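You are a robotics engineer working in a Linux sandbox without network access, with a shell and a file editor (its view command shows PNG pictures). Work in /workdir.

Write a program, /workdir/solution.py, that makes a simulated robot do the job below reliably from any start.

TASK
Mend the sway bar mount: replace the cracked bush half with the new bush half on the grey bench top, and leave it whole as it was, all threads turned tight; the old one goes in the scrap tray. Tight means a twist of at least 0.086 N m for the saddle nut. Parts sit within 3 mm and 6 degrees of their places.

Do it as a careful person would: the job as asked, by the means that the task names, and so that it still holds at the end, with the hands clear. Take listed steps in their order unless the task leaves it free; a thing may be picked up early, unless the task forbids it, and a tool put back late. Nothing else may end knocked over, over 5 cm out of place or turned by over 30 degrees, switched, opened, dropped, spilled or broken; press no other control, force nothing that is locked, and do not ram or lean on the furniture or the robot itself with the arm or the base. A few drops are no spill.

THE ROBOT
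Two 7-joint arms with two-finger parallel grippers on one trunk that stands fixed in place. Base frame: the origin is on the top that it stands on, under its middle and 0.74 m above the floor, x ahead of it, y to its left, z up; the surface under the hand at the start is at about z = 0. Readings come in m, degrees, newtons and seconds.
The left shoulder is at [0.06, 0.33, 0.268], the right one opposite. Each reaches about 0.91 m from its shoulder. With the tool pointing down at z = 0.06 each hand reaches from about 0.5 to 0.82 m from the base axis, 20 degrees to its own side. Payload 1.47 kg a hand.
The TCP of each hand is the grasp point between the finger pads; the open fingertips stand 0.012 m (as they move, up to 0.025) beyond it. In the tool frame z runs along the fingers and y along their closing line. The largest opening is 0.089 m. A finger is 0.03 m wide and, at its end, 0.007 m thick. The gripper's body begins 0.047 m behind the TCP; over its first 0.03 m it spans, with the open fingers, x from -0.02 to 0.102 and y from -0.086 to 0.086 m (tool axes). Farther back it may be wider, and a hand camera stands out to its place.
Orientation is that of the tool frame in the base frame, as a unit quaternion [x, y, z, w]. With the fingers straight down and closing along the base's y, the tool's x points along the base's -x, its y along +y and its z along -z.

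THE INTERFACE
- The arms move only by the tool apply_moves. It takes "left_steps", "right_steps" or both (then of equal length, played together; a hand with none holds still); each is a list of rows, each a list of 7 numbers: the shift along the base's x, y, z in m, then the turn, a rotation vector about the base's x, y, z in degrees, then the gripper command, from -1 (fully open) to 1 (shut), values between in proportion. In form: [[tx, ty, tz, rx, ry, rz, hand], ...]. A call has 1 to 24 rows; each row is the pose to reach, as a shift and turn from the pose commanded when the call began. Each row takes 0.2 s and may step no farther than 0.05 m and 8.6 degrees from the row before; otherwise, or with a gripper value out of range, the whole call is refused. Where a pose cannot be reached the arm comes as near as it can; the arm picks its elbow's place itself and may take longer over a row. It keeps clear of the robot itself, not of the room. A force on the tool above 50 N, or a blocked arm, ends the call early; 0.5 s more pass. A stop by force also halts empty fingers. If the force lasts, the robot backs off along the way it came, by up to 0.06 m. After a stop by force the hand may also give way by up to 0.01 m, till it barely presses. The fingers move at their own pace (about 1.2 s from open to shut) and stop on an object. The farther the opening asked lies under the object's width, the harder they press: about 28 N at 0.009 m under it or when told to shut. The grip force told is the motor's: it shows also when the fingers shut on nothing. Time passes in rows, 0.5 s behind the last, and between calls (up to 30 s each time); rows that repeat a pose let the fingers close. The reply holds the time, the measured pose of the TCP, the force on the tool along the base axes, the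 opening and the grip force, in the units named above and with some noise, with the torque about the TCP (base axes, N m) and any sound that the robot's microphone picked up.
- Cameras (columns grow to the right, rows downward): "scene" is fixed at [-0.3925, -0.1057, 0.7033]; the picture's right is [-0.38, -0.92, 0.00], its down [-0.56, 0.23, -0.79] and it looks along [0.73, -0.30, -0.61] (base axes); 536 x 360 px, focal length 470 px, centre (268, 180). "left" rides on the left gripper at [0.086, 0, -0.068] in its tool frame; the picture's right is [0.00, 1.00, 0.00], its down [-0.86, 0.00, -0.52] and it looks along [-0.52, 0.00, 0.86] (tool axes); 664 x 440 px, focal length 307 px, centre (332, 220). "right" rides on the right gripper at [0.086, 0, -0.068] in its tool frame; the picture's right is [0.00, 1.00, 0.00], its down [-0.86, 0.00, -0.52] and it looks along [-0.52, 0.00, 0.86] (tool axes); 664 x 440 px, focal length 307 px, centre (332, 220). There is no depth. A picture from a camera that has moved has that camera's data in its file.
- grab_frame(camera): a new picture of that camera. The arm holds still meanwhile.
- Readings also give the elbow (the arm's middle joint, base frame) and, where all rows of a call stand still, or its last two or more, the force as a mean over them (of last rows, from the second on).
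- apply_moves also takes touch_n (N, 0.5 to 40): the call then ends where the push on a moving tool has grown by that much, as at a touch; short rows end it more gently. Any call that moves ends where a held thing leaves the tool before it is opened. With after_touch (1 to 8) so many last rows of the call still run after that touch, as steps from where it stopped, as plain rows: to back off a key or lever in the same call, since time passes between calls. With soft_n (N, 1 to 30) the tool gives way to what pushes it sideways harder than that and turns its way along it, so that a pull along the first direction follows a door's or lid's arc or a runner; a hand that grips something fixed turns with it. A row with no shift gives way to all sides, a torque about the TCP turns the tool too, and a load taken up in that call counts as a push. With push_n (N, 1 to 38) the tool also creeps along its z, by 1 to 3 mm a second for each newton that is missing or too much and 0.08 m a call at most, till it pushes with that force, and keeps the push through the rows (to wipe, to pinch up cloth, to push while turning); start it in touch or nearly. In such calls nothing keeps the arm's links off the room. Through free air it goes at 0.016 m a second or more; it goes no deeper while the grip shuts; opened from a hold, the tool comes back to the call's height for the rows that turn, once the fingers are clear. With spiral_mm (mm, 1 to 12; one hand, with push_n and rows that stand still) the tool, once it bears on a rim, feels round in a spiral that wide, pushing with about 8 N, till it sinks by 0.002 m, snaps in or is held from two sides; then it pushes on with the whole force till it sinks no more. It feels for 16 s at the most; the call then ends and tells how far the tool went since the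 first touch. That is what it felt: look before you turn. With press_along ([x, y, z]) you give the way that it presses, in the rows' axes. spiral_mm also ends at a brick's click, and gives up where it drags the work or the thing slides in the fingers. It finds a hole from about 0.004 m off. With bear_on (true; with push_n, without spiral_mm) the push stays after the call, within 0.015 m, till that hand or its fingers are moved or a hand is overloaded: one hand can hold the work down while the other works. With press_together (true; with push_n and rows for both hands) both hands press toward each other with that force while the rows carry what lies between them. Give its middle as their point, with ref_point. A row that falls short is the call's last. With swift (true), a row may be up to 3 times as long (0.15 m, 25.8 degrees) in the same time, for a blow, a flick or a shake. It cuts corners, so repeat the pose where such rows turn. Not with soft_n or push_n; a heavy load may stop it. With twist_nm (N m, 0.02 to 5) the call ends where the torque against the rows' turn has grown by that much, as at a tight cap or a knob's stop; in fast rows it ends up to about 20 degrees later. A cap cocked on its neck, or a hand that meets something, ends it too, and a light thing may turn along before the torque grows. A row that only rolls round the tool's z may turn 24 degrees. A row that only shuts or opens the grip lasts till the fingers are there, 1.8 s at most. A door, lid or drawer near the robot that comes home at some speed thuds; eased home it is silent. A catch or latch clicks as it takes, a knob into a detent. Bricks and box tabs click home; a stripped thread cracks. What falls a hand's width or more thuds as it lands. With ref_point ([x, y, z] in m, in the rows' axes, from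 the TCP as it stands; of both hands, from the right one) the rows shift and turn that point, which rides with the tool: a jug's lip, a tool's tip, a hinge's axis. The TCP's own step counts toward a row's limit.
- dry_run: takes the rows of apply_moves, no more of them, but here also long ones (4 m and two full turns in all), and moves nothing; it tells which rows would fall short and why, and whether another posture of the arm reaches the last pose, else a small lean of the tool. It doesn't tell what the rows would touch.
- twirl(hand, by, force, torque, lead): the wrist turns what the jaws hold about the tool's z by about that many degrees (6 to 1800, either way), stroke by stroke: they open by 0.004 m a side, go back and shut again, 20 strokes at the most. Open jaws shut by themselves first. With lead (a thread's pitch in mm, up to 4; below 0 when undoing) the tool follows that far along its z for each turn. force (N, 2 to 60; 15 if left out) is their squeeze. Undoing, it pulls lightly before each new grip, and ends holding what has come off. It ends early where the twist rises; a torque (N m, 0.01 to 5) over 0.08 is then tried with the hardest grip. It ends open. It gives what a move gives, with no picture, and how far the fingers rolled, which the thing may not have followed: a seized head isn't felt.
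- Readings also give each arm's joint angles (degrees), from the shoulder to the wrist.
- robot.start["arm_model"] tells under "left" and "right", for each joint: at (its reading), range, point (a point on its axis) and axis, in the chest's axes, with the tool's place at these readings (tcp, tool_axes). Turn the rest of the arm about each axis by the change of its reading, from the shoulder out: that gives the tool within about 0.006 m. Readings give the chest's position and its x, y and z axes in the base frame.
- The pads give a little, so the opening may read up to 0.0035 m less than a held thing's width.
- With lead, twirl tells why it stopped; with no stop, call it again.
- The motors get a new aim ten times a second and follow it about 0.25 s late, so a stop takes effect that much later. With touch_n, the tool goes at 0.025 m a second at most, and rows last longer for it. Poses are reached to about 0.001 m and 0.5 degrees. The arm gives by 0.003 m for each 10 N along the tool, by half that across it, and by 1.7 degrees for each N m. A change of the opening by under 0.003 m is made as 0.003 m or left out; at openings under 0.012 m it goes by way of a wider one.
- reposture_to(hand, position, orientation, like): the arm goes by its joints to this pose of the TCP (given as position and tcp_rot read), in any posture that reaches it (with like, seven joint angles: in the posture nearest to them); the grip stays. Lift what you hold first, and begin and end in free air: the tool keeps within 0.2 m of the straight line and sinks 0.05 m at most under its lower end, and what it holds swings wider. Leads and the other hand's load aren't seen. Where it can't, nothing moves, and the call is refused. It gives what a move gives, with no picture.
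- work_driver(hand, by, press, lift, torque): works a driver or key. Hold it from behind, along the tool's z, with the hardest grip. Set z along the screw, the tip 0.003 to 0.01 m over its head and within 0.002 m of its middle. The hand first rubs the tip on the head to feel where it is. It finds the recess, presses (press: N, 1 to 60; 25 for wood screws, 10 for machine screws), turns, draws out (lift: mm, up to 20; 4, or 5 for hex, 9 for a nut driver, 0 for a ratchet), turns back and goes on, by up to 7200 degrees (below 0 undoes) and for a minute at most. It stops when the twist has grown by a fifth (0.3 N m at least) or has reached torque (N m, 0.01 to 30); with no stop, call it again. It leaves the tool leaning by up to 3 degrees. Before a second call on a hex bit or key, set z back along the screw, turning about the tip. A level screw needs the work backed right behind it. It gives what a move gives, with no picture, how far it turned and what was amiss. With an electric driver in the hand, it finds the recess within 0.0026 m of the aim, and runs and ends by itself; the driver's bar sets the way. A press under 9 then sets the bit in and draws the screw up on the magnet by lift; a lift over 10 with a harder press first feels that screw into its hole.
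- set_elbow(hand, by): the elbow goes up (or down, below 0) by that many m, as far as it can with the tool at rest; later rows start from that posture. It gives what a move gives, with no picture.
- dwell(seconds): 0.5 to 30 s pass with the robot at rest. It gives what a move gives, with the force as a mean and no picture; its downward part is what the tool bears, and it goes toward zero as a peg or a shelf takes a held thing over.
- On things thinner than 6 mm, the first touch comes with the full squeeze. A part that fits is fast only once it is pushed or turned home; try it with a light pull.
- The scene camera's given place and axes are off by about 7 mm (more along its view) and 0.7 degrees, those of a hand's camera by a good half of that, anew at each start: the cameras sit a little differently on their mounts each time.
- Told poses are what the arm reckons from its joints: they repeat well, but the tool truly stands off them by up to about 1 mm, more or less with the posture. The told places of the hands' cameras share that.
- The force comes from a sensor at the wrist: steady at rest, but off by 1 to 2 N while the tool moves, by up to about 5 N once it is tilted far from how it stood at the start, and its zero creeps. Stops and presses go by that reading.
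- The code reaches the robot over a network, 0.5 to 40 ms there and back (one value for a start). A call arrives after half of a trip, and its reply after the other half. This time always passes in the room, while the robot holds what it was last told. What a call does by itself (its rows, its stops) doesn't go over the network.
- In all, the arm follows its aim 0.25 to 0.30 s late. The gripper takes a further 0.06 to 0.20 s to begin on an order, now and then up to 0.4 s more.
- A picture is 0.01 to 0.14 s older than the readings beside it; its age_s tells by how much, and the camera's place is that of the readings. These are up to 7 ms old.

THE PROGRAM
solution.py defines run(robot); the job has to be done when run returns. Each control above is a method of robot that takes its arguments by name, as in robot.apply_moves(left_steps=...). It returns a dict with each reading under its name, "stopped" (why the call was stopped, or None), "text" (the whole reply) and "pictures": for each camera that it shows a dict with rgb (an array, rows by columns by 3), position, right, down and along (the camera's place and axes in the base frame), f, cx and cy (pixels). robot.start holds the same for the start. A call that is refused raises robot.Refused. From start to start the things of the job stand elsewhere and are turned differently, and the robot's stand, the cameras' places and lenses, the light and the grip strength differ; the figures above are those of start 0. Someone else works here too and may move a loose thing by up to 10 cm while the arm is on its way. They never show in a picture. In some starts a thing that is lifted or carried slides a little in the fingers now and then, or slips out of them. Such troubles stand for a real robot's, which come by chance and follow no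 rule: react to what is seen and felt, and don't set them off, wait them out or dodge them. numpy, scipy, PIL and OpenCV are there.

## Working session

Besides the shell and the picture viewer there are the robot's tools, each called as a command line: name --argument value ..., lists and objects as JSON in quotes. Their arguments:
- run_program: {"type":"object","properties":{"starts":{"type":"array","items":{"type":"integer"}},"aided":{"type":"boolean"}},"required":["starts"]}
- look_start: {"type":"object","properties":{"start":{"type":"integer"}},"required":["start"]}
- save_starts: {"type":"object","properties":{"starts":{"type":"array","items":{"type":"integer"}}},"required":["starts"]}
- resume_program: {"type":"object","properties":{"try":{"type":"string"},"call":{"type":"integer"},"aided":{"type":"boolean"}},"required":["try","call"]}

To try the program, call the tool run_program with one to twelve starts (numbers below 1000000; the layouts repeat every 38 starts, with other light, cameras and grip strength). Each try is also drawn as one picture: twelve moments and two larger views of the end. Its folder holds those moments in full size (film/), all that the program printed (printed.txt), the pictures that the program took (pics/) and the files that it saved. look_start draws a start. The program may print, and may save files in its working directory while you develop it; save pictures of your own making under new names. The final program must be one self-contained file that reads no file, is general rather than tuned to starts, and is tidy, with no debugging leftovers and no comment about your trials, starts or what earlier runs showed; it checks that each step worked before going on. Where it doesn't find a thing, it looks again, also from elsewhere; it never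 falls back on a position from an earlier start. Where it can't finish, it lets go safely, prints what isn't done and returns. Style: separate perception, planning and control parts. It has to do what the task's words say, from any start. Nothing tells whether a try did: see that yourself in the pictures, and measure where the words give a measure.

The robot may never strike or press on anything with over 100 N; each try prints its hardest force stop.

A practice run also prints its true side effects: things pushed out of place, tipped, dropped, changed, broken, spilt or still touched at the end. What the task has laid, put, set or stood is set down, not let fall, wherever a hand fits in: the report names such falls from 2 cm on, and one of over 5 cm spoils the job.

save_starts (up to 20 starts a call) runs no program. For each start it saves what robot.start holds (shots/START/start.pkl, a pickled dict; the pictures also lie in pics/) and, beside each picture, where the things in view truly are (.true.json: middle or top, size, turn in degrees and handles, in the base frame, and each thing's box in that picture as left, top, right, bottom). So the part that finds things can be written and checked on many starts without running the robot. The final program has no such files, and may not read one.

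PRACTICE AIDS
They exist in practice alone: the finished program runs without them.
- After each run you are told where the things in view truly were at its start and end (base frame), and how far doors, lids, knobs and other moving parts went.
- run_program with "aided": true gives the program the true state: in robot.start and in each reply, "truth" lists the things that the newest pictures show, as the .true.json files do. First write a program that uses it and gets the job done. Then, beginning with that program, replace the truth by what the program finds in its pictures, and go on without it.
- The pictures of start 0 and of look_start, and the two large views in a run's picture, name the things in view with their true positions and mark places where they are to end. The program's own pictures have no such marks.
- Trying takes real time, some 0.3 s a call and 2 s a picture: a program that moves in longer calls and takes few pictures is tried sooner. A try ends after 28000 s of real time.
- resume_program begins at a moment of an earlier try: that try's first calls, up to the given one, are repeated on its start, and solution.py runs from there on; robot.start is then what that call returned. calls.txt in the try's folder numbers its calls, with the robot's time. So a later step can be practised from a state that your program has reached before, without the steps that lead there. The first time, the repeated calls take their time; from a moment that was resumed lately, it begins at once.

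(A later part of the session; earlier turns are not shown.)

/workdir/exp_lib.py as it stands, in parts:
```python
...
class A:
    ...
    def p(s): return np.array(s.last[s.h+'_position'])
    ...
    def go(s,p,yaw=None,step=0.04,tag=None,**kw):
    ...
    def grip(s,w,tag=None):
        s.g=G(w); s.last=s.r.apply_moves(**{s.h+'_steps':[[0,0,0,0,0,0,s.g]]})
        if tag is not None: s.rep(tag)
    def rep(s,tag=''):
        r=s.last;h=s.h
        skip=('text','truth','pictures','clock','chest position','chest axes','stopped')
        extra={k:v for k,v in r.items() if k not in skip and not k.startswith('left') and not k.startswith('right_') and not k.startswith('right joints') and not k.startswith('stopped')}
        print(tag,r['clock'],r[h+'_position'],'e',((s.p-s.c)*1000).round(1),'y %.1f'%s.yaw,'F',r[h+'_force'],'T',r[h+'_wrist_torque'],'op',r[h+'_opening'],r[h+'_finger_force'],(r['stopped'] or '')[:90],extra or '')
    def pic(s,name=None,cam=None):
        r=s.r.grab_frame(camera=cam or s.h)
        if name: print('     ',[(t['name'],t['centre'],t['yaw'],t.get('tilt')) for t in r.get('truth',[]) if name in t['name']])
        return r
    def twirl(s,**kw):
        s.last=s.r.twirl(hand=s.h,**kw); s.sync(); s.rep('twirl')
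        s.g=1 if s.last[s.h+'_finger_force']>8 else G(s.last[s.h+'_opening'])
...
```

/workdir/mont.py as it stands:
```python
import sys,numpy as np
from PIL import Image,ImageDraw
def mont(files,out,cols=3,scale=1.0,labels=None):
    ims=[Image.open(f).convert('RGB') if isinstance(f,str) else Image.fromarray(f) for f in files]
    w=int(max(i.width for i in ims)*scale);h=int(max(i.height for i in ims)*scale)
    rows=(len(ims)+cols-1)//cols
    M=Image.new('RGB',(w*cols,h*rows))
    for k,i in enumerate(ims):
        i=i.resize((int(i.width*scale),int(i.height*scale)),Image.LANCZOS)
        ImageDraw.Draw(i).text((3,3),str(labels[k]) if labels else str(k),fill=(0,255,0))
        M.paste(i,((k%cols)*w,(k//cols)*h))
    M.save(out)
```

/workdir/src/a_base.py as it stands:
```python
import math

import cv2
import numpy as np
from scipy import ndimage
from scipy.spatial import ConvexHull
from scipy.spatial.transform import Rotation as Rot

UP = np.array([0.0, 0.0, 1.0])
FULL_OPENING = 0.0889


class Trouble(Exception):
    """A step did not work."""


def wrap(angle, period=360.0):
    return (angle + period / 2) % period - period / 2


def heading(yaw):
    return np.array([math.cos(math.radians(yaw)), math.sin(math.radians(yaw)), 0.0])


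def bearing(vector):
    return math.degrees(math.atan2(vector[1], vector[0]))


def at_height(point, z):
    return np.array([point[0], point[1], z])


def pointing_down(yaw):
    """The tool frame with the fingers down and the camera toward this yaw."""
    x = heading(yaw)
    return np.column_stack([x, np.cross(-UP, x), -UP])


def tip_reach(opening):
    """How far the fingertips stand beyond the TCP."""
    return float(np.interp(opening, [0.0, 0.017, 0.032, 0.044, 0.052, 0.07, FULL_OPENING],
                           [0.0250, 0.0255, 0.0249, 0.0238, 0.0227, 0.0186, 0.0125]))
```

```bash
cd /workdir; head -22 runs/012_start3/printed.txt | cut -c1-190; python3 -c "
from mont import *
import glob
L=sorted(glob.glob('runs/012_start3/pics/*_right.png'))
print([l[-13:-10] for l in L])
L=L[-21:]
L=[L[i] for i in (0,1,3,4,8,9,10,11,17,18,19,20)]
mont(L,'pics/m0.png',3,labels=[l[-13:-10] for l in L],scale=0.8)
"
```

```text
down 349.6 [0.2123, -0.2549, 0.0776] e [ 0.2 -0.3 -0.4] y 45.0 F [-0.5, -0.1, -0.6] T [0.01, -0.08, 0.02] op 0.0842 0.0  
grip 351.0 [0.2124, -0.2548, 0.0776] e [ 0.3 -0.2 -0.4] y 45.0 F [-0.3, -0.2, -0.6] T [0.18, -0.01, 0.0] op 0.069 28.1  
      [('saddle clamp', [0.212, -0.255, 0.066], -45.0, 0)]
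lift 352.4 [0.2118, -0.2552, 0.084] e [-0.3 -0.6 -1. ] y 44.9 F [-0.4, -0.1, -3.2] T [0.01, -0.07, 0.01] op 0.069 27.7  
lift 353.6 [0.2124, -0.2551, 0.1204] e [0. 0. 0.] y 44.9 F [-0.6, -0.3, -0.7] T [0.04, -0.08, 0.01] op 0.0542 0.0 stopped in row 4 (right hand): the held thing left the tool; the commanded p
      [('saddle clamp', [0.212, -0.255, 0.066], -45.0, 0)]
carry 356.7 [0.3601, -0.4801, 0.1398] e [ 0.1 -0.1 -0.2] y -45.2 F [-0.5, -0.2, -0.8] T [0.02, -0.09, 0.01] op 0.0542 0.1  
set 360.1 [0.36, -0.4801, 0.0221] e [0. 0. 0.] y -45.1 F [-0.1, -0.3, 0.1] T [0.02, -0.02, 0.01] op 0.055 0.3 stopped in row 8 (right hand): the force on the tool changed by as much as was a
      [('saddle clamp', [0.212, -0.255, 0.066], -45.0, 0)]
down 372.6 [0.212, -0.2546, 0.0961] e [-0.1  0.   0.1] y -44.7 F [-0.5, 0.0, -0.7] T [-0.01, -0.08, 0.01] op 0.0597 0.0  
grip 374.0 [0.2121, -0.2546, 0.0966] e [0.  0.  0.6] y -44.8 F [-0.3, 0.1, 0.7] T [0.0, -0.11, -0.08] op 0.0413 28.0  
      [('bush half', [0.248, -0.391, 0.014], -146.0, 0), ('bush half', [0.212, -0.255, 0.063], -45.0, 180), ('cracked bush half', [0.212, -0.255, 0.034], -45.0, 0)]
lift 375.4 [0.2124, -0.255, 0.1025] e [ 0.3 -0.4 -0.5] y -44.7 F [-1.1, 0.2, -4.0] T [0.07, -0.1, 0.0] op 0.0413 28.1  
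lift 376.8 [0.2122, -0.255, 0.1401] e [ 0.1 -0.4  0.1] y -44.7 F [-0.8, -0.2, -4.0] T [0.04, -0.12, 0.01] op 0.0417 27.6  
      [('bush half', [0.248, -0.391, 0.014], -146.0, 0), ('bush half', [0.212, -0.255, 0.107], -45.0, 180), ('cracked bush half', [0.212, -0.255, 0.034], -45.0, 0)]
carry 379.4 [0.2497, -0.5002, 0.1396] e [-0.3 -0.2 -0.4] y -44.7 F [-0.6, 0.3, -4.0] T [-0.04, -0.08, 0.0] op 0.0417 27.6  
set 382.4 [0.2502, -0.5001, 0.0481] e [0. 0. 0.] y -44.7 F [-0.6, 0.0, -2.9] T [0.03, -0.05, 0.02] op 0.0413 27.4 stopped in row 6 (right hand): the force on the tool changed by as much as w
      [('bush half', [0.248, -0.391, 0.014], -146.0, 0), ('bush half', [0.25, -0.5, 0.014], -45.0, 180), ('cracked bush half', [0.212, -0.255, 0.034], -45.0, 0)]
down 394.2 [0.2123, -0.2548, 0.0713] e [0. 0. 0.] y 44.9 F [-0.8, 0.0, 0.3] T [-0.02, -0.08, 0.01] op 0.0495 0.0 stopped in row 7 (right hand): the force on the tool changed by as much as wa
grip 396.1 [0.212, -0.2545, 0.0728] e [-0.3  0.3  0. ] y 44.9 F [0.2, -0.4, -0.5] T [0.02, -0.13, -0.01] op 0.0371 28.6  
      [('bar stub', [0.212, -0.254, 0.048], -45.0, 3)]
lift 397.6 [0.2113, -0.2553, 0.0802] e [-1.  -0.5  0.4] y 44.9 F [-1.1, -0.1, -4.3] T [-0.01, -0.13, 0.01] op 0.0371 28.0  
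['049', '055', '058', '064', '068', '071', '074', '077', '083', '087', '090', '095', '098', '104', '108', '111', '113', '116', '119', '126', '129', '131', '133']
```

View /workdir/pics/m0.png

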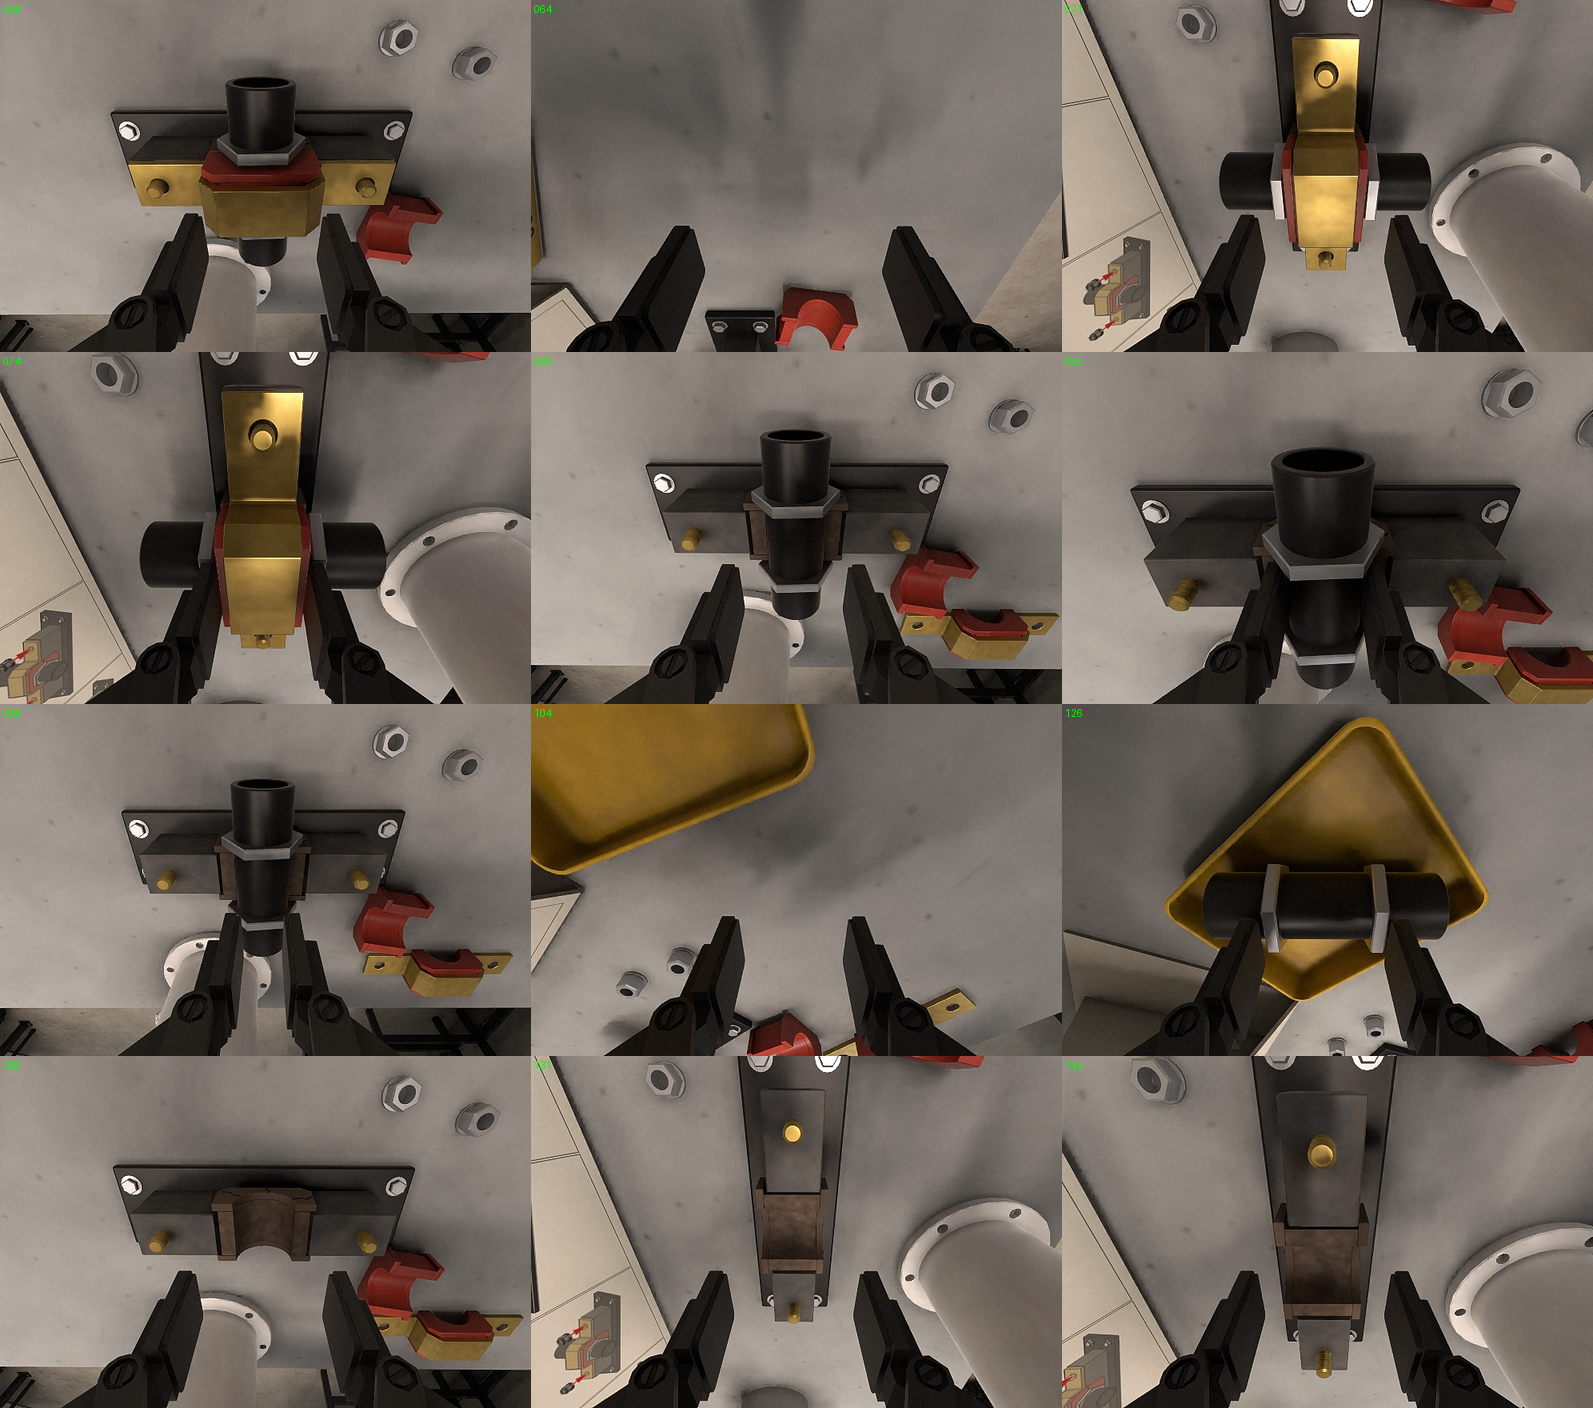

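```bash
cd /workdir
cat src/a_base.py exp_lib.py > solution.py; cat >> solution.py <<'E'
def run(robot):
    a=A(robot)
    M=np.array([0.2121,-0.2546,0]); u=heading(-45)
    def test(name,p,yaw,op,w,n):
        for k in range(n):
            a.go(at_height(p,0.13),yaw); a.grip(op)
            a.go(p,step=0.005,touch_n=4); a.grip(w,name+' grip')
            a.go(at_height(p,p[2]+0.007),step=0.002); r=a.go(at_height(p,0.14),step=0.01,tag='lift')
            if r['stopped']: continue
            a.last=robot.dwell(seconds=5); a.rep('   held'); a.pic(name)
            a.go(at_height(p,p[2]+0.02),step=0.01); a.go(at_height(p,p[2]-0.004),step=0.003,touch_n=8,tag='back'); a.grip(op); a.pic(name)
    test('clamp',M+[0,0,0.078],45,0.085,0.055,3)
    a.go(M+[0,0,0.13],45)
    a.go(M+[0,0,0.12],-45); a.grip(0.06)
    a.go(M+[0,0,0.096],step=0.005,touch_n=4,tag='down'); a.grip(0.03,'grip')
    a.go(M+[0,0,0.103],step=0.002,tag='lift'); a.go(M+[0,0,0.14],step=0.01,tag='lift')
    spot=[0.3,-0.47]
    a.go(at_height(spot,0.14),-45,step=0.025,tag='carry')
    a.go(at_height(spot,0.06)); a.go(at_height(spot,0.04),step=0.003,touch_n=5,tag='set')
    a.grip(0.06); a.go(at_height(spot,0.08));a.pic('clamp'); a.go(at_height(spot,0.14))
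    test('bar',M+[0,0,0.0725],45,0.05,0.02,3)
    test('bar',M+[0,0,0.086],-45,0.075,0.045,2)
E
```

```text
(no output)
```

resume_program --try "runs/011_start3" --call 40 --aided true

```text
start 3: the program ran to its end; ended at 528 s after 110 calls; force stops 0; side effects: none; picture: runs/013_start3/film.png
truly, at the start (base frame, m): bush half middle [0.248, -0.391, 0.014], turned -146.0 degrees; bar stub middle [0.212, -0.255, 0.048], turned -45.0 degrees; bush half middle [0.212, -0.255, 0.063], turned -45.0 degrees; saddle clamp middle [0.212, -0.255, 0.066], turned -45.0 degrees; saddle nut middle [0.165, -0.208, 0.061], turned -45.0 degrees; saddle nut middle [0.259, -0.301, 0.061], turned -45.0 degrees; cracked bush half middle [0.212, -0.255, 0.034], turned -45.0 degrees; tray top [0.532, -0.321, 0.004], turned -70.0 degrees; leaflet middle [0.342, -0.043, 0.133], turned -44.0 degrees; scrap tray middle [0.532, -0.321, 0.015], turned -70.0 degrees
truly, at the end (base frame, m): bush half middle [0.247, -0.39, 0.014], turned -147.0 degrees; bar stub middle [0.212, -0.255, 0.048], turned -45.0 degrees; bush half middle [0.298, -0.467, 0.014], turned -45.0 degrees; saddle clamp middle [0.3, -0.469, 0.031], turned -45.0 degrees; saddle nut middle [0.331, -0.26, 0.007], turned -45.0 degrees; saddle nut middle [0.36, -0.309, 0.007], turned -45.0 degrees; cracked bush half middle [0.212, -0.255, 0.034], turned -45.0 degrees; tray top [0.532, -0.321, 0.004], turned -70.0 degrees; leaflet middle [0.342, -0.043, 0.133], turned -44.0 degrees; scrap tray middle [0.532, -0.321, 0.015], turned -70.0 degrees
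8 [0.2112, -0.2551, 0.139] e [-0.9 -0.5 -1. ] y 44.8 F [-0.7, -0.4, -5.4] T [0.06, -0.11, 0.01] op 0.0371 27.9  
      [('bar stub', [0.211, -0.255, 0.114], -45.0, 8)]
back 465.8 [0.2115, -0.2545, 0.0725] e [0. 0. 0.] y 44.8 F [-0.3, -0.2, -4.7] T [0.02, -0.04, 0.01] op 0.0371 27.2 stopped in row 9 (right hand): the force on the tool changed by as much as was asked; the  
      [('bar stub', [0.212, -0.255, 0.048], -45.0, 8)]
bar grip 473.1 [0.2117, -0.2549, 0.0731] e [-0.4 -0.3  0.6] y 45.4 F [-1.0, -0.3, 1.1] T [0.11, -0.16, 0.02] op 0.0367 27.6  
lift 476.4 [0.212, -0.255, 0.1401] e [-0.1 -0.4  0.1] y 45.4 F [-0.4, -0.2, -5.2] T [0.01, -0.06, 0.01] op 0.0367 27.7  
   held 482.0 [0.2119, -0.2551, 0.1398] e [-0.2 -0.5 -0.2] y 45.4 F [-0.3, -0.3, -5.4] T [0.03, -0.05, 0.01] op 0.0367 27.8  
      [('bar stub', [0.212, -0.255, 0.115], -45.0, 8)]
back 486.0 [0.2118, -0.2549, 0.0733] e [0. 0. 0.] y 45.4 F [-0.2, -0.3, -5.1] T [0.03, -0.04, 0.02] op 0.0367 27.9 stopped in row 9 (right hand): the force on the tool changed by as much as was asked; the  
      [('bar stub', [0.212, -0.254, 0.048], -45.0, 8)]
bar grip 495.4 [0.2129, -0.2546, 0.0873] e [0.8 0.  1.3] y -45.3 F [0.0, 0.3, 2.6] T [0.05, -0.01, 0.02] op 0.0608 27.9  
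lift 498.3 [0.2125, -0.2549, 0.1411] e [ 0.4 -0.3  1.1] y -45.3 F [-0.2, -0.3, -4.8] T [0.06, -0.05, 0.02] op 0.0608 27.9  
   held 503.8 [0.2124, -0.255, 0.1406] e [ 0.3 -0.4  0.6] y -45.3 F [-0.3, -0.3, -5.1] T [0.04, -0.06, 0.01] op 0.0608 27.9  
      [('bar stub', [0.212, -0.255, 0.101], -45.0, 8)]
back 507.7 [0.2129, -0.2543, 0.088] e [0. 0. 0.] y -45.3 F [-0.8, -0.3, -3.3] T [0.06, -0.13, 0.02] op 0.0608 27.8 stopped in row 9 (right hand): the force on the tool changed by as much as was asked; the  
      [('bar stub', [0.213, -0.254, 0.048], -45.0, 8)]
bar grip 514.4 [0.2115, -0.2546, 0.0873] e [-0.6  0.   1.3] y -44.8 F [0.1, 0.4, 2.7] T [-0.03, 0.0, 0.01] op 0.0608 28.6  
lift 517.3 [0.2109, -0.2552, 0.1399] e [-1.2 -0.6 -0.1] y -44.7 F [-0.8, -0.4, -4.9] T [0.03, -0.12, 0.01] op 0.0608 27.7  
   held 522.9 [0.2109, -0.2552, 0.1399] e [-1.2 -0.6 -0.1] y -44.7 F [-0.4, -0.5, -5.3] T [0.07, -0.07, 0.01] op 0.0608 28.1  
      [('bar stub', [0.211, -0.255, 0.1], -45.0, 8)]
back 526.7 [0.2112, -0.2547, 0.0881] e [0. 0. 0.] y -44.8 F [-0.8, -0.4, -3.4] T [0.03, -0.07, 0.01] op 0.0608 28.0 stopped in row 9 (right hand): the force on the tool changed by as much as was asked; the  
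      [('bar stub', [0.212, -0.255, 0.048], -45.0, 8)]
```

```bash
cd /workdir; cut -c1-185 $(ls -d runs/* | tail -1)/printed.txt | sed 's/T \[[^]]*\]//; s/stopped in row//; s/(right hand): the//'
```

```text
clamp grip 351.4 [0.2125, -0.2547, 0.0783] e [ 0.4 -0.1  0.3] y 45.0 F [0.1, 0.3, -0.4]  op 0.069 27.9  
lift 354.6 [0.2121, -0.2556, 0.1406] e [ 0.  -1.   0.6] y 45.0 F [-0.3, -0.3, -3.3]  op 0.069 27.7  
   held 360.1 [0.2121, -0.2556, 0.1402] e [ 0.  -1.   0.2] y 45.0 F [-0.3, -0.1, -3.1]  op 0.069 27.6  
      [('saddle clamp', [0.212, -0.255, 0.128], -45.0, 0)]
back 364.2 [0.2126, -0.2549, 0.0781] e [0. 0. 0.] y 45.0 F [-0.7, -0.2, -3.2]  op 0.069 27.9  9  force on the tool changed by as much
      [('saddle clamp', [0.213, -0.255, 0.066], -45.0, 0)]
clamp grip 371.4 [0.2118, -0.2547, 0.0775] e [-0.3 -0.1 -0.5] y 45.0 F [-0.3, 0.0, -0.5]  op 0.069 27.9  
lift 374.5 [0.2117, -0.2548, 0.1399] e [-0.4 -0.2 -0.1] y 45.0 F [-0.6, -0.3, -3.4]  op 0.069 27.8  
   held 380.0 [0.2117, -0.2548, 0.1396] e [-0.4 -0.2 -0.4] y 45.0 F [-0.5, -0.3, -3.3]  op 0.069 27.8  
      [('saddle clamp', [0.212, -0.254, 0.128], -45.0, 0)]
back 384.2 [0.2118, -0.2548, 0.0777] e [0. 0. 0.] y 45.0 F [-0.3, 0.1, -3.4]  op 0.069 27.9  9  force on the tool changed by as much
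      [('saddle clamp', [0.213, -0.254, 0.066], -45.0, 0)]
clamp grip 391.1 [0.2122, -0.2549, 0.0778] e [ 0.1 -0.3 -0.2] y 44.6 F [-1.6, 0.9, 2.0]  op 0.069 28.2  
lift 394.2 [0.2118, -0.2547, 0.14] e [-0.3 -0.1  0. ] y 44.6 F [-1.0, -0.2, -3.2]  op 0.069 28.0  
   held 399.8 [0.2119, -0.2548, 0.1398] e [-0.2 -0.2 -0.2] y 44.6 F [-0.6, -0.3, -3.0]  op 0.069 28.1  
      [('saddle clamp', [0.212, -0.254, 0.128], -45.0, 0)]
back 403.9 [0.2122, -0.2545, 0.0779] e [0. 0. 0.] y 44.6 F [-0.4, -0.1, -2.9]  op 0.069 27.6  9  force on the tool changed by as much
      [('saddle clamp', [0.213, -0.254, 0.066], -45.0, 0)]
down 411.9 [0.2122, -0.2544, 0.0958] e [ 0.1  0.2 -0.2] y -45.0 F [-0.8, 0.0, -0.4]  op 0.0597 0.0  
grip 413.2 [0.2119, -0.2546, 0.0962] e [-0.2  0.   0.2] y -45.0 F [-1.4, 0.3, 0.1]  op 0.0413 28.4  
lift 414.6 [0.2116, -0.2551, 0.1018] e [-0.5 -0.5 -1.2] y -45.0 F [-0.8, 0.0, -3.6]  op 0.0413 28.0  
lift 416.0 [0.2122, -0.2548, 0.1408] e [ 0.1 -0.2  0.8] y -45.0 F [-0.6, -0.2, -3.8]  op 0.0413 28.2  
carry 418.7 [0.2995, -0.4705, 0.1394] e [-0.5 -0.5 -0.6] y -45.0 F [-0.5, -0.3, -3.7]  op 0.0413 27.6  
set 420.8 [0.3, -0.4695, 0.0611] e [0. 0. 0.] y -45.0 F [0.1, -0.3, -1.2]  op 0.0413 27.8  2  force on the tool changed by as much as 
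      [('saddle clamp', [0.3, -0.469, 0.031], -45.0, 10)]
bar grip 432.1 [0.2122, -0.2551, 0.0727] e [ 0.1 -0.5  0.2] y 45.0 F [-1.4, 0.3, 0.6]  op 0.0371 27.7  
lift 435.4 [0.2117, -0.2552, 0.1401] e [-0.4 -0.6  0.1] y 45.0 F [-0.7, 0.0, -5.3]  op 0.0371 28.3  
   held 441.0 [0.2117, -0.2552, 0.1399] e [-0.4 -0.6 -0.1] y 45.2 F [-0.6, 0.0, -5.2]  op 0.0371 28.2  
      [('bar stub', [0.212, -0.255, 0.115], -45.0, 3)]
back 444.9 [0.2127, -0.2549, 0.0752] e [0. 0. 0.] y 45.2 F [-1.2, 0.1, 0.5]  op 0.0363 27.6  9  force on the tool changed by as much 
      [('bar stub', [0.212, -0.255, 0.048], -45.0, 4)]
bar grip 452.9 [0.2118, -0.2547, 0.0721] e [-0.3 -0.1 -0.4] y 44.8 F [-0.9, -0.5, 2.4]  op 0.0371 28.4  
lift 456.2 [0.2112, -0.255, 0.1393] e [-0.9 -0.4 -0.7] y 44.8 F [-0.5, -0.3, -5.3]  op 0.0371 28.9  
   held 461.8 [0.2112, -0.2551, 0.139] e [-0.9 -0.5 -1. ] y 44.8 F [-0.7, -0.4, -5.4]  op 0.0371 27.9  
      [('bar stub', [0.211, -0.255, 0.114], -45.0, 8)]
back 465.8 [0.2115, -0.2545, 0.0725] e [0. 0. 0.] y 44.8 F [-0.3, -0.2, -4.7]  op 0.0371 27.2  9  force on the tool changed by as muc
      [('bar stub', [0.212, -0.255, 0.048], -45.0, 8)]
bar grip 473.1 [0.2117, -0.2549, 0.0731] e [-0.4 -0.3  0.6] y 45.4 F [-1.0, -0.3, 1.1]  op 0.0367 27.6  
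lift 476.4 [0.212, -0.255, 0.1401] e [-0.1 -0.4  0.1] y 45.4 F [-0.4, -0.2, -5.2]  op 0.0367 27.7  
   held 482.0 [0.2119, -0.2551, 0.1398] e [-0.2 -0.5 -0.2] y 45.4 F [-0.3, -0.3, -5.4]  op 0.0367 27.8  
      [('bar stub', [0.212, -0.255, 0.115], -45.0, 8)]
back 486.0 [0.2118, -0.2549, 0.0733] e [0. 0. 0.] y 45.4 F [-0.2, -0.3, -5.1]  op 0.0367 27.9  9  force on the tool changed by as muc
      [('bar stub', [0.212, -0.254, 0.048], -45.0, 8)]
bar grip 495.4 [0.2129, -0.2546, 0.0873] e [0.8 0.  1.3] y -45.3 F [0.0, 0.3, 2.6]  op 0.0608 27.9  
lift 498.3 [0.2125, -0.2549, 0.1411] e [ 0.4 -0.3  1.1] y -45.3 F [-0.2, -0.3, -4.8]  op 0.0608 27.9  
   held 503.8 [0.2124, -0.255, 0.1406] e [ 0.3 -0.4  0.6] y -45.3 F [-0.3, -0.3, -5.1]  op 0.0608 27.9  
      [('bar stub', [0.212, -0.255, 0.101], -45.0, 8)]
back 507.7 [0.2129, -0.2543, 0.088] e [0. 0. 0.] y -45.3 F [-0.8, -0.3, -3.3]  op 0.0608 27.8  9  force on the tool changed by as muc
      [('bar stub', [0.213, -0.254, 0.048], -45.0, 8)]
bar grip 514.4 [0.2115, -0.2546, 0.0873] e [-0.6  0.   1.3] y -44.8 F [0.1, 0.4, 2.7]  op 0.0608 28.6  
lift 517.3 [0.2109, -0.2552, 0.1399] e [-1.2 -0.6 -0.1] y -44.7 F [-0.8, -0.4, -4.9]  op 0.0608 27.7  
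   held 522.9 [0.2109, -0.2552, 0.1399] e [-1.2 -0.6 -0.1] y -44.7 F [-0.4, -0.5, -5.3]  op 0.0608 28.1  
      [('bar stub', [0.211, -0.255, 0.1], -45.0, 8)]
back 526.7 [0.2112, -0.2547, 0.0881] e [0. 0. 0.] y -44.8 F [-0.8, -0.4, -3.4]  op 0.0608 28.0  9  force on the tool changed by as mu
      [('bar stub', [0.212, -0.255, 0.048], -45.0, 8)]
```

```bash
cd /workdir
cat src/a_base.py exp_lib.py > solution.py; cat >> solution.py <<'E'
def run(robot):
    a=A(robot)
    M=np.array([0.2121,-0.2546,0]); u=heading(-45)
    for sg,spot,off,tq in ((1,[0.360,-0.309],0.0,0.15),(-1,[0.331,-0.260],0.0015,0.3)):
        N=M+sg*0.066*u
        a.go(at_height(spot,0.12),-15); a.grip(0.032)
        a.go(at_height(spot,0.06)); a.pic()
        a.go(at_height(spot,0.0285),step=0.005,touch_n=4); a.grip(0.0,'grip')
        a.go(at_height(spot,0.115),step=0.015,tag='lift')
        a.go(at_height(N,0.115),step=0.02,tag='carry')
        if sg<0:
            for o in (0.003,0.002,-0.002):
                a.go(at_height(N,0.098)+o*u)
                a.go(at_height(N,0.08)+o*u,step=0.002,touch_n=4,tag='touch %s'%o); a.pic('nut')
                a.go(at_height(a.c,0.098))
        a.go(at_height(N,0.098)+off*u); a.pic('nut')
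        a.go(at_height(N,0.08)+off*u,step=0.002,touch_n=4,tag='touch'); a.pic('nut')
        a.go(a.c,push_n=5,tag='push'); a.pic('nut')
        for k in range(4):
            a.twirl(by=1800,force=20,lead=1.5,torque=tq); a.pic('nut')
            if a.last['stopped']: print(a.last['text'][-400:]); break
        a.grip(0.032)
        a.go(at_height(a.c,0.12),step=0.02)
E
```

```text
(no output)
```

resume_program --try "runs/011_start3" --call 40 --aided true

```text
start 3: the program ran to its end; ended at 427 s after 48 calls; force stops 0; side effects: none; picture: runs/014_start3/film.png
truly, at the start (base frame, m): bush half middle [0.248, -0.391, 0.014], turned -146.0 degrees; bar stub middle [0.212, -0.255, 0.048], turned -45.0 degrees; bush half middle [0.212, -0.255, 0.063], turned -45.0 degrees; saddle clamp middle [0.212, -0.255, 0.066], turned -45.0 degrees; saddle nut middle [0.165, -0.208, 0.061], turned -45.0 degrees; saddle nut middle [0.259, -0.301, 0.061], turned -45.0 degrees; cracked bush half middle [0.212, -0.255, 0.034], turned -45.0 degrees; tray top [0.532, -0.321, 0.004], turned -70.0 degrees; leaflet middle [0.342, -0.043, 0.133], turned -44.0 degrees; scrap tray middle [0.532, -0.321, 0.015], turned -70.0 degrees
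truly, at the end (base frame, m): bush half middle [0.248, -0.391, 0.014], turned -146.0 degrees; bar stub middle [0.212, -0.255, 0.048], turned -45.0 degrees; bush half middle [0.212, -0.255, 0.063], turned -45.0 degrees; saddle clamp middle [0.212, -0.255, 0.066], turned -45.0 degrees; saddle nut middle [0.331, -0.26, 0.007], turned -45.0 degrees; saddle nut middle [0.259, -0.301, 0.066], turned -35.0 degrees; cracked bush half middle [0.212, -0.255, 0.034], turned -45.0 degrees; tray top [0.532, -0.321, 0.004], turned -70.0 degrees; leaflet middle [0.342, -0.043, 0.133], turned -44.0 degrees; scrap tray middle [0.532, -0.321, 0.015], turned -70.0 degrees
 4 (right hand): the force on the tool changed by as much as was asked; the  {'right hand out of reach, approached as far as the arm can': 'row 3 (row 3: joint 5, 7 at its end (1 is at the shoulder); short by 0.004 m and 0.0 degrees)'}
      [('saddle nut', [0.331, -0.26, 0.007], -45.0, 0), ('saddle nut', [0.259, -0.301, 0.066], -22.0, 0)]
touch 0.002 415.6 [0.2752, -0.2923, 0.0975] e [0. 0. 0.] y 20.3 F [1.0, -0.1, 2.0] T [0.01, -0.1, 0.01] op 0.0 22.1  {'right hand out of reach, approached as far as the arm can': 'row 5 (row 5: joint 5, 7 at its end (1 is at the shoulder); short by 0.004 m and 0.0 degrees)'}
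      [('saddle nut', [0.331, -0.26, 0.007], -45.0, 0), ('saddle nut', [0.259, -0.301, 0.066], -30.0, 0)]
touch -0.002 418.4 [0.271, -0.2917, 0.0972] e [0. 0. 0.] y 20.9 F [1.1, -0.5, 2.4] T [-0.02, -0.1, 0.02] op 0.0 21.9  {'right hand out of reach, approached as far as the arm can': 'row 3 (row 3: joint 5, 7 at its end (1 is at the shoulder); short by 0.004 m and 0.0 degrees)'}
      [('saddle nut', [0.331, -0.26, 0.007], -45.0, 0), ('saddle nut', [0.259, -0.301, 0.066], -29.0, 0)]
      [('saddle nut', [0.331, -0.26, 0.007], -45.0, 0), ('saddle nut', [0.259, -0.301, 0.066], -29.0, 0)]
touch 421.7 [0.2656, -0.2894, 0.0972] e [0. 0. 0.] y 21.6 F [1.1, -0.5, 2.0] T [0.02, -0.1, 0.02] op 0.0 22.1  {'right hand out of reach, approached as far as the arm can': 'row 4 (row 4: joint 5, 7 at its end (1 is at the shoulder); short by 0.004 m and 0.0 degrees)'}
      [('saddle nut', [0.331, -0.26, 0.007], -45.0, 0), ('saddle nut', [0.259, -0.301, 0.066], -29.0, 0)]
push 422.5 [0.2657, -0.2894, 0.0971] e [0. 0. 0.] y 21.6 F [0.4, 1.5, 4.6] T [0.08, -0.09, 0.02] op 0.0 22.6  
      [('saddle nut', [0.331, -0.26, 0.007], -45.0, 0), ('saddle nut', [0.259, -0.301, 0.066], -29.0, 0)]
twirl 424.6 [0.2653, -0.2899, 0.0973] e [0. 0. 0.] y 21.6 F [-0.5, -0.1, -0.6] T [0.02, -0.08, 0.01] op 0.0 22.4 the jaws are shut, and hold nothing {'fingers rolled': 0.0, 'strokes': 0}
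      [('saddle nut', [0.331, -0.26, 0.007], -45.0, 0), ('saddle nut', [0.259, -0.301, 0.066], -29.0, 0)]
t_mean force: [-0.44, 0.16, 0.27]
right_wrist_torque: [0.02, -0.08, 0.01]
right_opening: 0.0
right_finger_force: 22.4
right_joint angles: [36.5, -8.1, -23.7, 149.3, 175.4, -38.6, 175.1]
right_elbow: [0.078, -0.343, 0.5649]
chest position: [-0.0001, 0.0, 0.268]
chest axes: [[1.0, 0.0, 0.0], [0.0, 1.0, 0.0], [0.0, 0.0, 1.0]]
fingers rolled: 0.0
strokes: 0
stopped: the jaws are shut, and hold nothing
```

```bash
cd /workdir; head -c 3500 $(ls -d runs/* | tail -1)/printed.txt | sed 's/stopped in row//; s/(right hand): the//; s/saddle nut//g' | cut -c1-260
```

```text
grip 353.3 [0.3603, -0.3091, 0.0286] e [ 0.3 -0.1  0.1] y -15.4 F [-0.3, 0.1, -0.6] T [0.0, -0.05, 0.01] op 0.0168 27.7  
lift 355.0 [0.3605, -0.3095, 0.1153] e [ 0.5 -0.5  0.3] y -15.3 F [-0.6, -0.1, -1.0] T [0.02, -0.09, 0.01] op 0.0168 27.4  
carry 356.8 [0.2589, -0.3022, 0.1152] e [ 0.1 -0.9  0.2] y -15.3 F [-0.5, -0.2, -0.8] T [0.03, -0.08, 0.02] op 0.0168 28.3  
      [('', [0.331, -0.26, 0.007], -45.0, 0), ('', [0.258, -0.302, 0.076], -45.0, 0)]
touch 359.3 [0.2591, -0.3012, 0.0902] e [0. 0. 0.] y -15.3 F [-0.2, 0.0, -0.3] T [0.03, -0.06, 0.03] op 0.0168 27.9  6  force on the tool changed by as much as was asked; the  
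      [('', [0.331, -0.26, 0.007], -45.0, 0), ('', [0.259, -0.301, 0.068], -45.0, 0)]
push 360.1 [0.2591, -0.3012, 0.0902] e [0. 0. 0.] y -15.3 F [-0.8, -0.4, 2.7] T [0.04, -0.02, 0.03] op 0.0168 28.1  
      [('', [0.331, -0.26, 0.007], -45.0, 0), ('', [0.259, -0.301, 0.068], -45.0, 0)]
twirl 401.2 [0.259, -0.3013, 0.0887] e [0. 0. 0.] y 18.2 F [-0.6, -0.2, -0.5] T [0.04, -0.1, 0.01] op 0.0195 27.9 the arm has no room for the strokes {'fingers rolled': 303.0, 'strokes': 7}
      [('', [0.331, -0.26, 0.007], -45.0, 0), ('', [0.259, -0.301, 0.067], 14.0, 0)]
ht_force: [-0.6, -0.2, -0.5]
right_wrist_torque: [0.04, -0.1, 0.01]
right_opening: 0.0195
right_finger_force: 27.9
right_joint angles: [25.9, -8.5, -16.4, 151.7, 176.5, -36.3, 174.4]
right_elbow: [0.0728, -0.3399, 0.565]
chest position: [-0.0001, 0.0, 0.268]
chest axes: [[1.0, 0.0, 0.0], [0.0, 1.0, 0.0], [0.0, 0.0, 1.0]]
fingers rolled: 303.0
strokes: 7
stopped: the arm has no room for the strokes
grip 408.7 [0.2829, -0.2942, 0.0796] e [1.4 0.7 0. ] y 19.1 F [2.9, 2.3, -0.4] T [0.03, -0.16, 0.0] op 0.0 21.4  
lift 409.5 [0.2861, -0.2937, 0.0832] e [0. 0. 0.] y 19.2 F [-0.6, -0.2, -0.6] T [0.02, -0.1, 0.01] op 0.0 23.2  2  held thing left the tool; the commanded pose is now the {'right hand out of reach, approached as far as the arm can': 'row 1 (row 1: joint 5, 7 a
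carry 410.3 [0.285, -0.2939, 0.0829] e [0. 0. 0.] y 19.2 F [-0.5, 0.0, -0.8] T [-0.01, -0.08, 0.01] op 0.0 23.2  {'right hand out of reach, approached as far as the arm can': 'row 1 (row 1: joint 5, 7 at its end (1 is at the shoulder); short by 0.018 m and 0.0
touch 0.003 412.5 [0.2825, -0.2928, 0.0839] e [0. 0. 0.] y 19.7 F [1.7, 0.7, -0.7] T [-0.01, -0.18, 0.01] op 0.0 21.5  4  force on the tool changed by as much as was asked; the  {'right hand out of reach, approached as far as the arm can': 'row 3 (row 3: joint
      [('', [0.331, -0.26, 0.007], -45.0, 0), ('', [0.259, -0.301, 0.066], -22.0, 0)]
touch 0.002 415.6 [0.2752, -0.2923, 0.0975] e [0. 0. 0.] y 20.3 F [1.0, -0.1, 2.0] T [0.01, -0.1, 0.01] op 0.0 22.1  {'right hand out of reach, approached as far as the arm can': 'row 5 (row 5: joint 5, 7 at its end (1 is at the shoulder); short by 0.004 m and
      [('', [0.331, -0.26, 0.007], -45.0, 0), ('', [0.259, -0.301, 0.066], -30.0, 0)]
touch -0.002 418.4 [0.271, -0.2917, 0.0972] e [0. 0. 0.] y 20.9 F [1.1, -0.5, 2.4] T [-0.02, -0.1, 0.02] op 0.0 21.9  {'right hand out of reach, approached as far as the arm can': 'row 3 
```

```bash
cd /workdir
cat src/a_base.py exp_lib.py > solution.py; cat >> solution.py <<'E'
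def run(robot):
    a=A(robot)
    M=np.array([0.2121,-0.2546,0]); u=heading(-45)
    for sg,spot,off in ((1,[0.360,-0.309],0.0),(-1,[0.331,-0.260],0.0015)):
        N=M+sg*0.066*u
        a.go(at_height(spot,0.12),-15); a.grip(0.032)
        a.go(at_height(spot,0.06))
        a.go(at_height(spot,0.0285),step=0.005,touch_n=4); a.grip(0.0,'grip')
        a.go(at_height(spot,0.115),step=0.015,tag='lift')
        a.go(at_height(N,0.115),15,step=0.02,tag='carry')
        if sg<0:
            for o in (0.004,0.003,0.002,-0.002):
                a.go(at_height(N,0.098)+o*u)
                a.go(at_height(N,0.08)+o*u,step=0.002,touch_n=4,tag='touch %s'%o); a.pic('nut')
                a.go(at_height(a.c,0.098))
        a.go(at_height(N,0.098)+off*u)
        a.go(at_height(N,0.08)+off*u,step=0.002,touch_n=4,tag='touch'); a.pic('nut')
        z=a.c[2]-0.001
        for k in range(25):
            z-=0.0005
            r=a.go(at_height(N,z),-105,twist_nm=0.06,tag='stroke')
            if k%4==0: a.pic('nut')
            if r['stopped']: break
            a.grip(0.028); a.go(at_height(N,z),15); a.grip(0)
        a.pic('nut')
        for k in range(16):
            a.go(a.c,bearing(a.cR[:,0])-(1.5 if sg>0 else 4),tag='more')
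            if k%4==3: a.pic('nut')
        a.grip(0.032)
        a.go(at_height(a.c,0.12),step=0.02)
E
```

```text
(no output)
```

resume_program --try "runs/011_start3" --call 40 --aided true

```text
start 3: the program ran to its end; ended at 719 s after 204 calls; force stops 0; side effects: none; picture: runs/015_start3/film.png
truly, at the start (base frame, m): bush half middle [0.248, -0.391, 0.014], turned -146.0 degrees; bar stub middle [0.212, -0.255, 0.048], turned -45.0 degrees; bush half middle [0.212, -0.255, 0.063], turned -45.0 degrees; saddle clamp middle [0.212, -0.255, 0.066], turned -45.0 degrees; saddle nut middle [0.165, -0.208, 0.061], turned -45.0 degrees; saddle nut middle [0.259, -0.301, 0.061], turned -45.0 degrees; cracked bush half middle [0.212, -0.255, 0.034], turned -45.0 degrees; tray top [0.532, -0.321, 0.004], turned -70.0 degrees; leaflet middle [0.342, -0.043, 0.133], turned -44.0 degrees; scrap tray middle [0.532, -0.321, 0.015], turned -70.0 degrees
truly, at the end (base frame, m): bush half middle [0.248, -0.391, 0.014], turned -146.0 degrees; bar stub middle [0.212, -0.255, 0.048], turned -45.0 degrees; bush half middle [0.212, -0.255, 0.063], turned -45.0 degrees; saddle clamp middle [0.212, -0.255, 0.066], turned -45.0 degrees; saddle nut middle [0.165, -0.208, 0.061], turned 5.0 degrees; saddle nut middle [0.259, -0.301, 0.061], turned 5.0 degrees; cracked bush half middle [0.212, -0.255, 0.034], turned -45.0 degrees; tray top [0.532, -0.321, 0.004], turned -70.0 degrees; leaflet middle [0.342, -0.043, 0.133], turned -44.0 degrees; scrap tray middle [0.532, -0.321, 0.015], turned -70.0 degrees
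  0.1] y -103.1 F [-3.7, -0.8, 0.1] T [0.11, -0.01, 0.25] op 0.0191 27.9  
      [('saddle nut', [0.165, -0.208, 0.061], 5.0, 0), ('saddle nut', [0.259, -0.301, 0.061], 5.0, 0)]
more 711.7 [0.1652, -0.2098, 0.0814] e [0. 0. 0.] y -103.2 F [-3.9, -0.3, 0.5] T [0.1, 0.08, 0.28] op 0.0191 27.8  {'right hand out of reach, approached as far as the arm can': "row 1 (row 1: the arm would meet the robot's body; short by 0.0 m and 4.0 degrees)"}
more 712.5 [0.1651, -0.2098, 0.0814] e [0. 0. 0.] y -103.5 F [-3.0, -0.4, -0.4] T [0.08, 0.06, -0.02] op 0.0191 28.0  {'right hand out of reach, approached as far as the arm can': "row 1 (row 1: the arm would meet the robot's body; short by 0.0 m and 4.0 degrees)"}
more 713.2 [0.1651, -0.2098, 0.0814] e [0. 0. 0.] y -103.6 F [-3.7, 0.1, -0.6] T [0.0, -0.07, 0.17] op 0.0191 27.8  {'right hand out of reach, approached as far as the arm can': "row 1 (row 1: the arm would meet the robot's body; short by 0.0 m and 4.0 degrees)"}
more 714.0 [0.1651, -0.2098, 0.0814] e [0. 0. 0.] y -103.6 F [-3.3, -0.4, -0.2] T [0.14, 0.13, 0.08] op 0.0191 28.3  {'right hand out of reach, approached as far as the arm can': "row 1 (row 1: the arm would meet the robot's body; short by 0.0 m and 4.0 degrees)"}
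      [('saddle nut', [0.165, -0.208, 0.061], 5.0, 0), ('saddle nut', [0.259, -0.301, 0.061], 5.0, 0)]
more 714.8 [0.1651, -0.2098, 0.0814] e [0. 0. 0.] y -103.6 F [-3.8, 0.0, -0.4] T [-0.01, -0.11, 0.08] op 0.0191 27.9  {'right hand out of reach, approached as far as the arm can': "row 1 (row 1: the arm would meet the robot's body; short by 0.0 m and 4.0 degrees)"}
more 715.6 [0.1651, -0.2098, 0.0814] e [0. 0. 0.] y -103.6 F [-3.8, -0.5, 0.4] T [0.16, 0.04, 0.25] op 0.0191 28.0  {'right hand out of reach, approached as far as the arm can': "row 1 (row 1: the arm would meet the robot's body; short by 0.0 m and 4.0 degrees)"}
more 716.4 [0.1651, -0.2098, 0.0814] e [0. 0. 0.] y -103.6 F [-3.6, -0.3, -0.1] T [0.12, 0.05, 0.03] op 0.0191 28.1  {'right hand out of reach, approached as far as the arm can': "row 1 (row 1: the arm would meet the robot's body; short by 0.0 m and 4.0 degrees)"}
more 717.1 [0.1651, -0.2098, 0.0814] e [0. 0. 0.] y -103.6 F [-4.1, -0.3, 0.1] T [0.15, 0.1, 0.25] op 0.0191 28.1  {'right hand out of reach, approached as far as the arm can': "row 1 (row 1: the arm would meet the robot's body; short by 0.0 m and 4.0 degrees)"}
      [('saddle nut', [0.165, -0.208, 0.061], 5.0, 0), ('saddle nut', [0.259, -0.301, 0.061], 5.0, 0)]
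```

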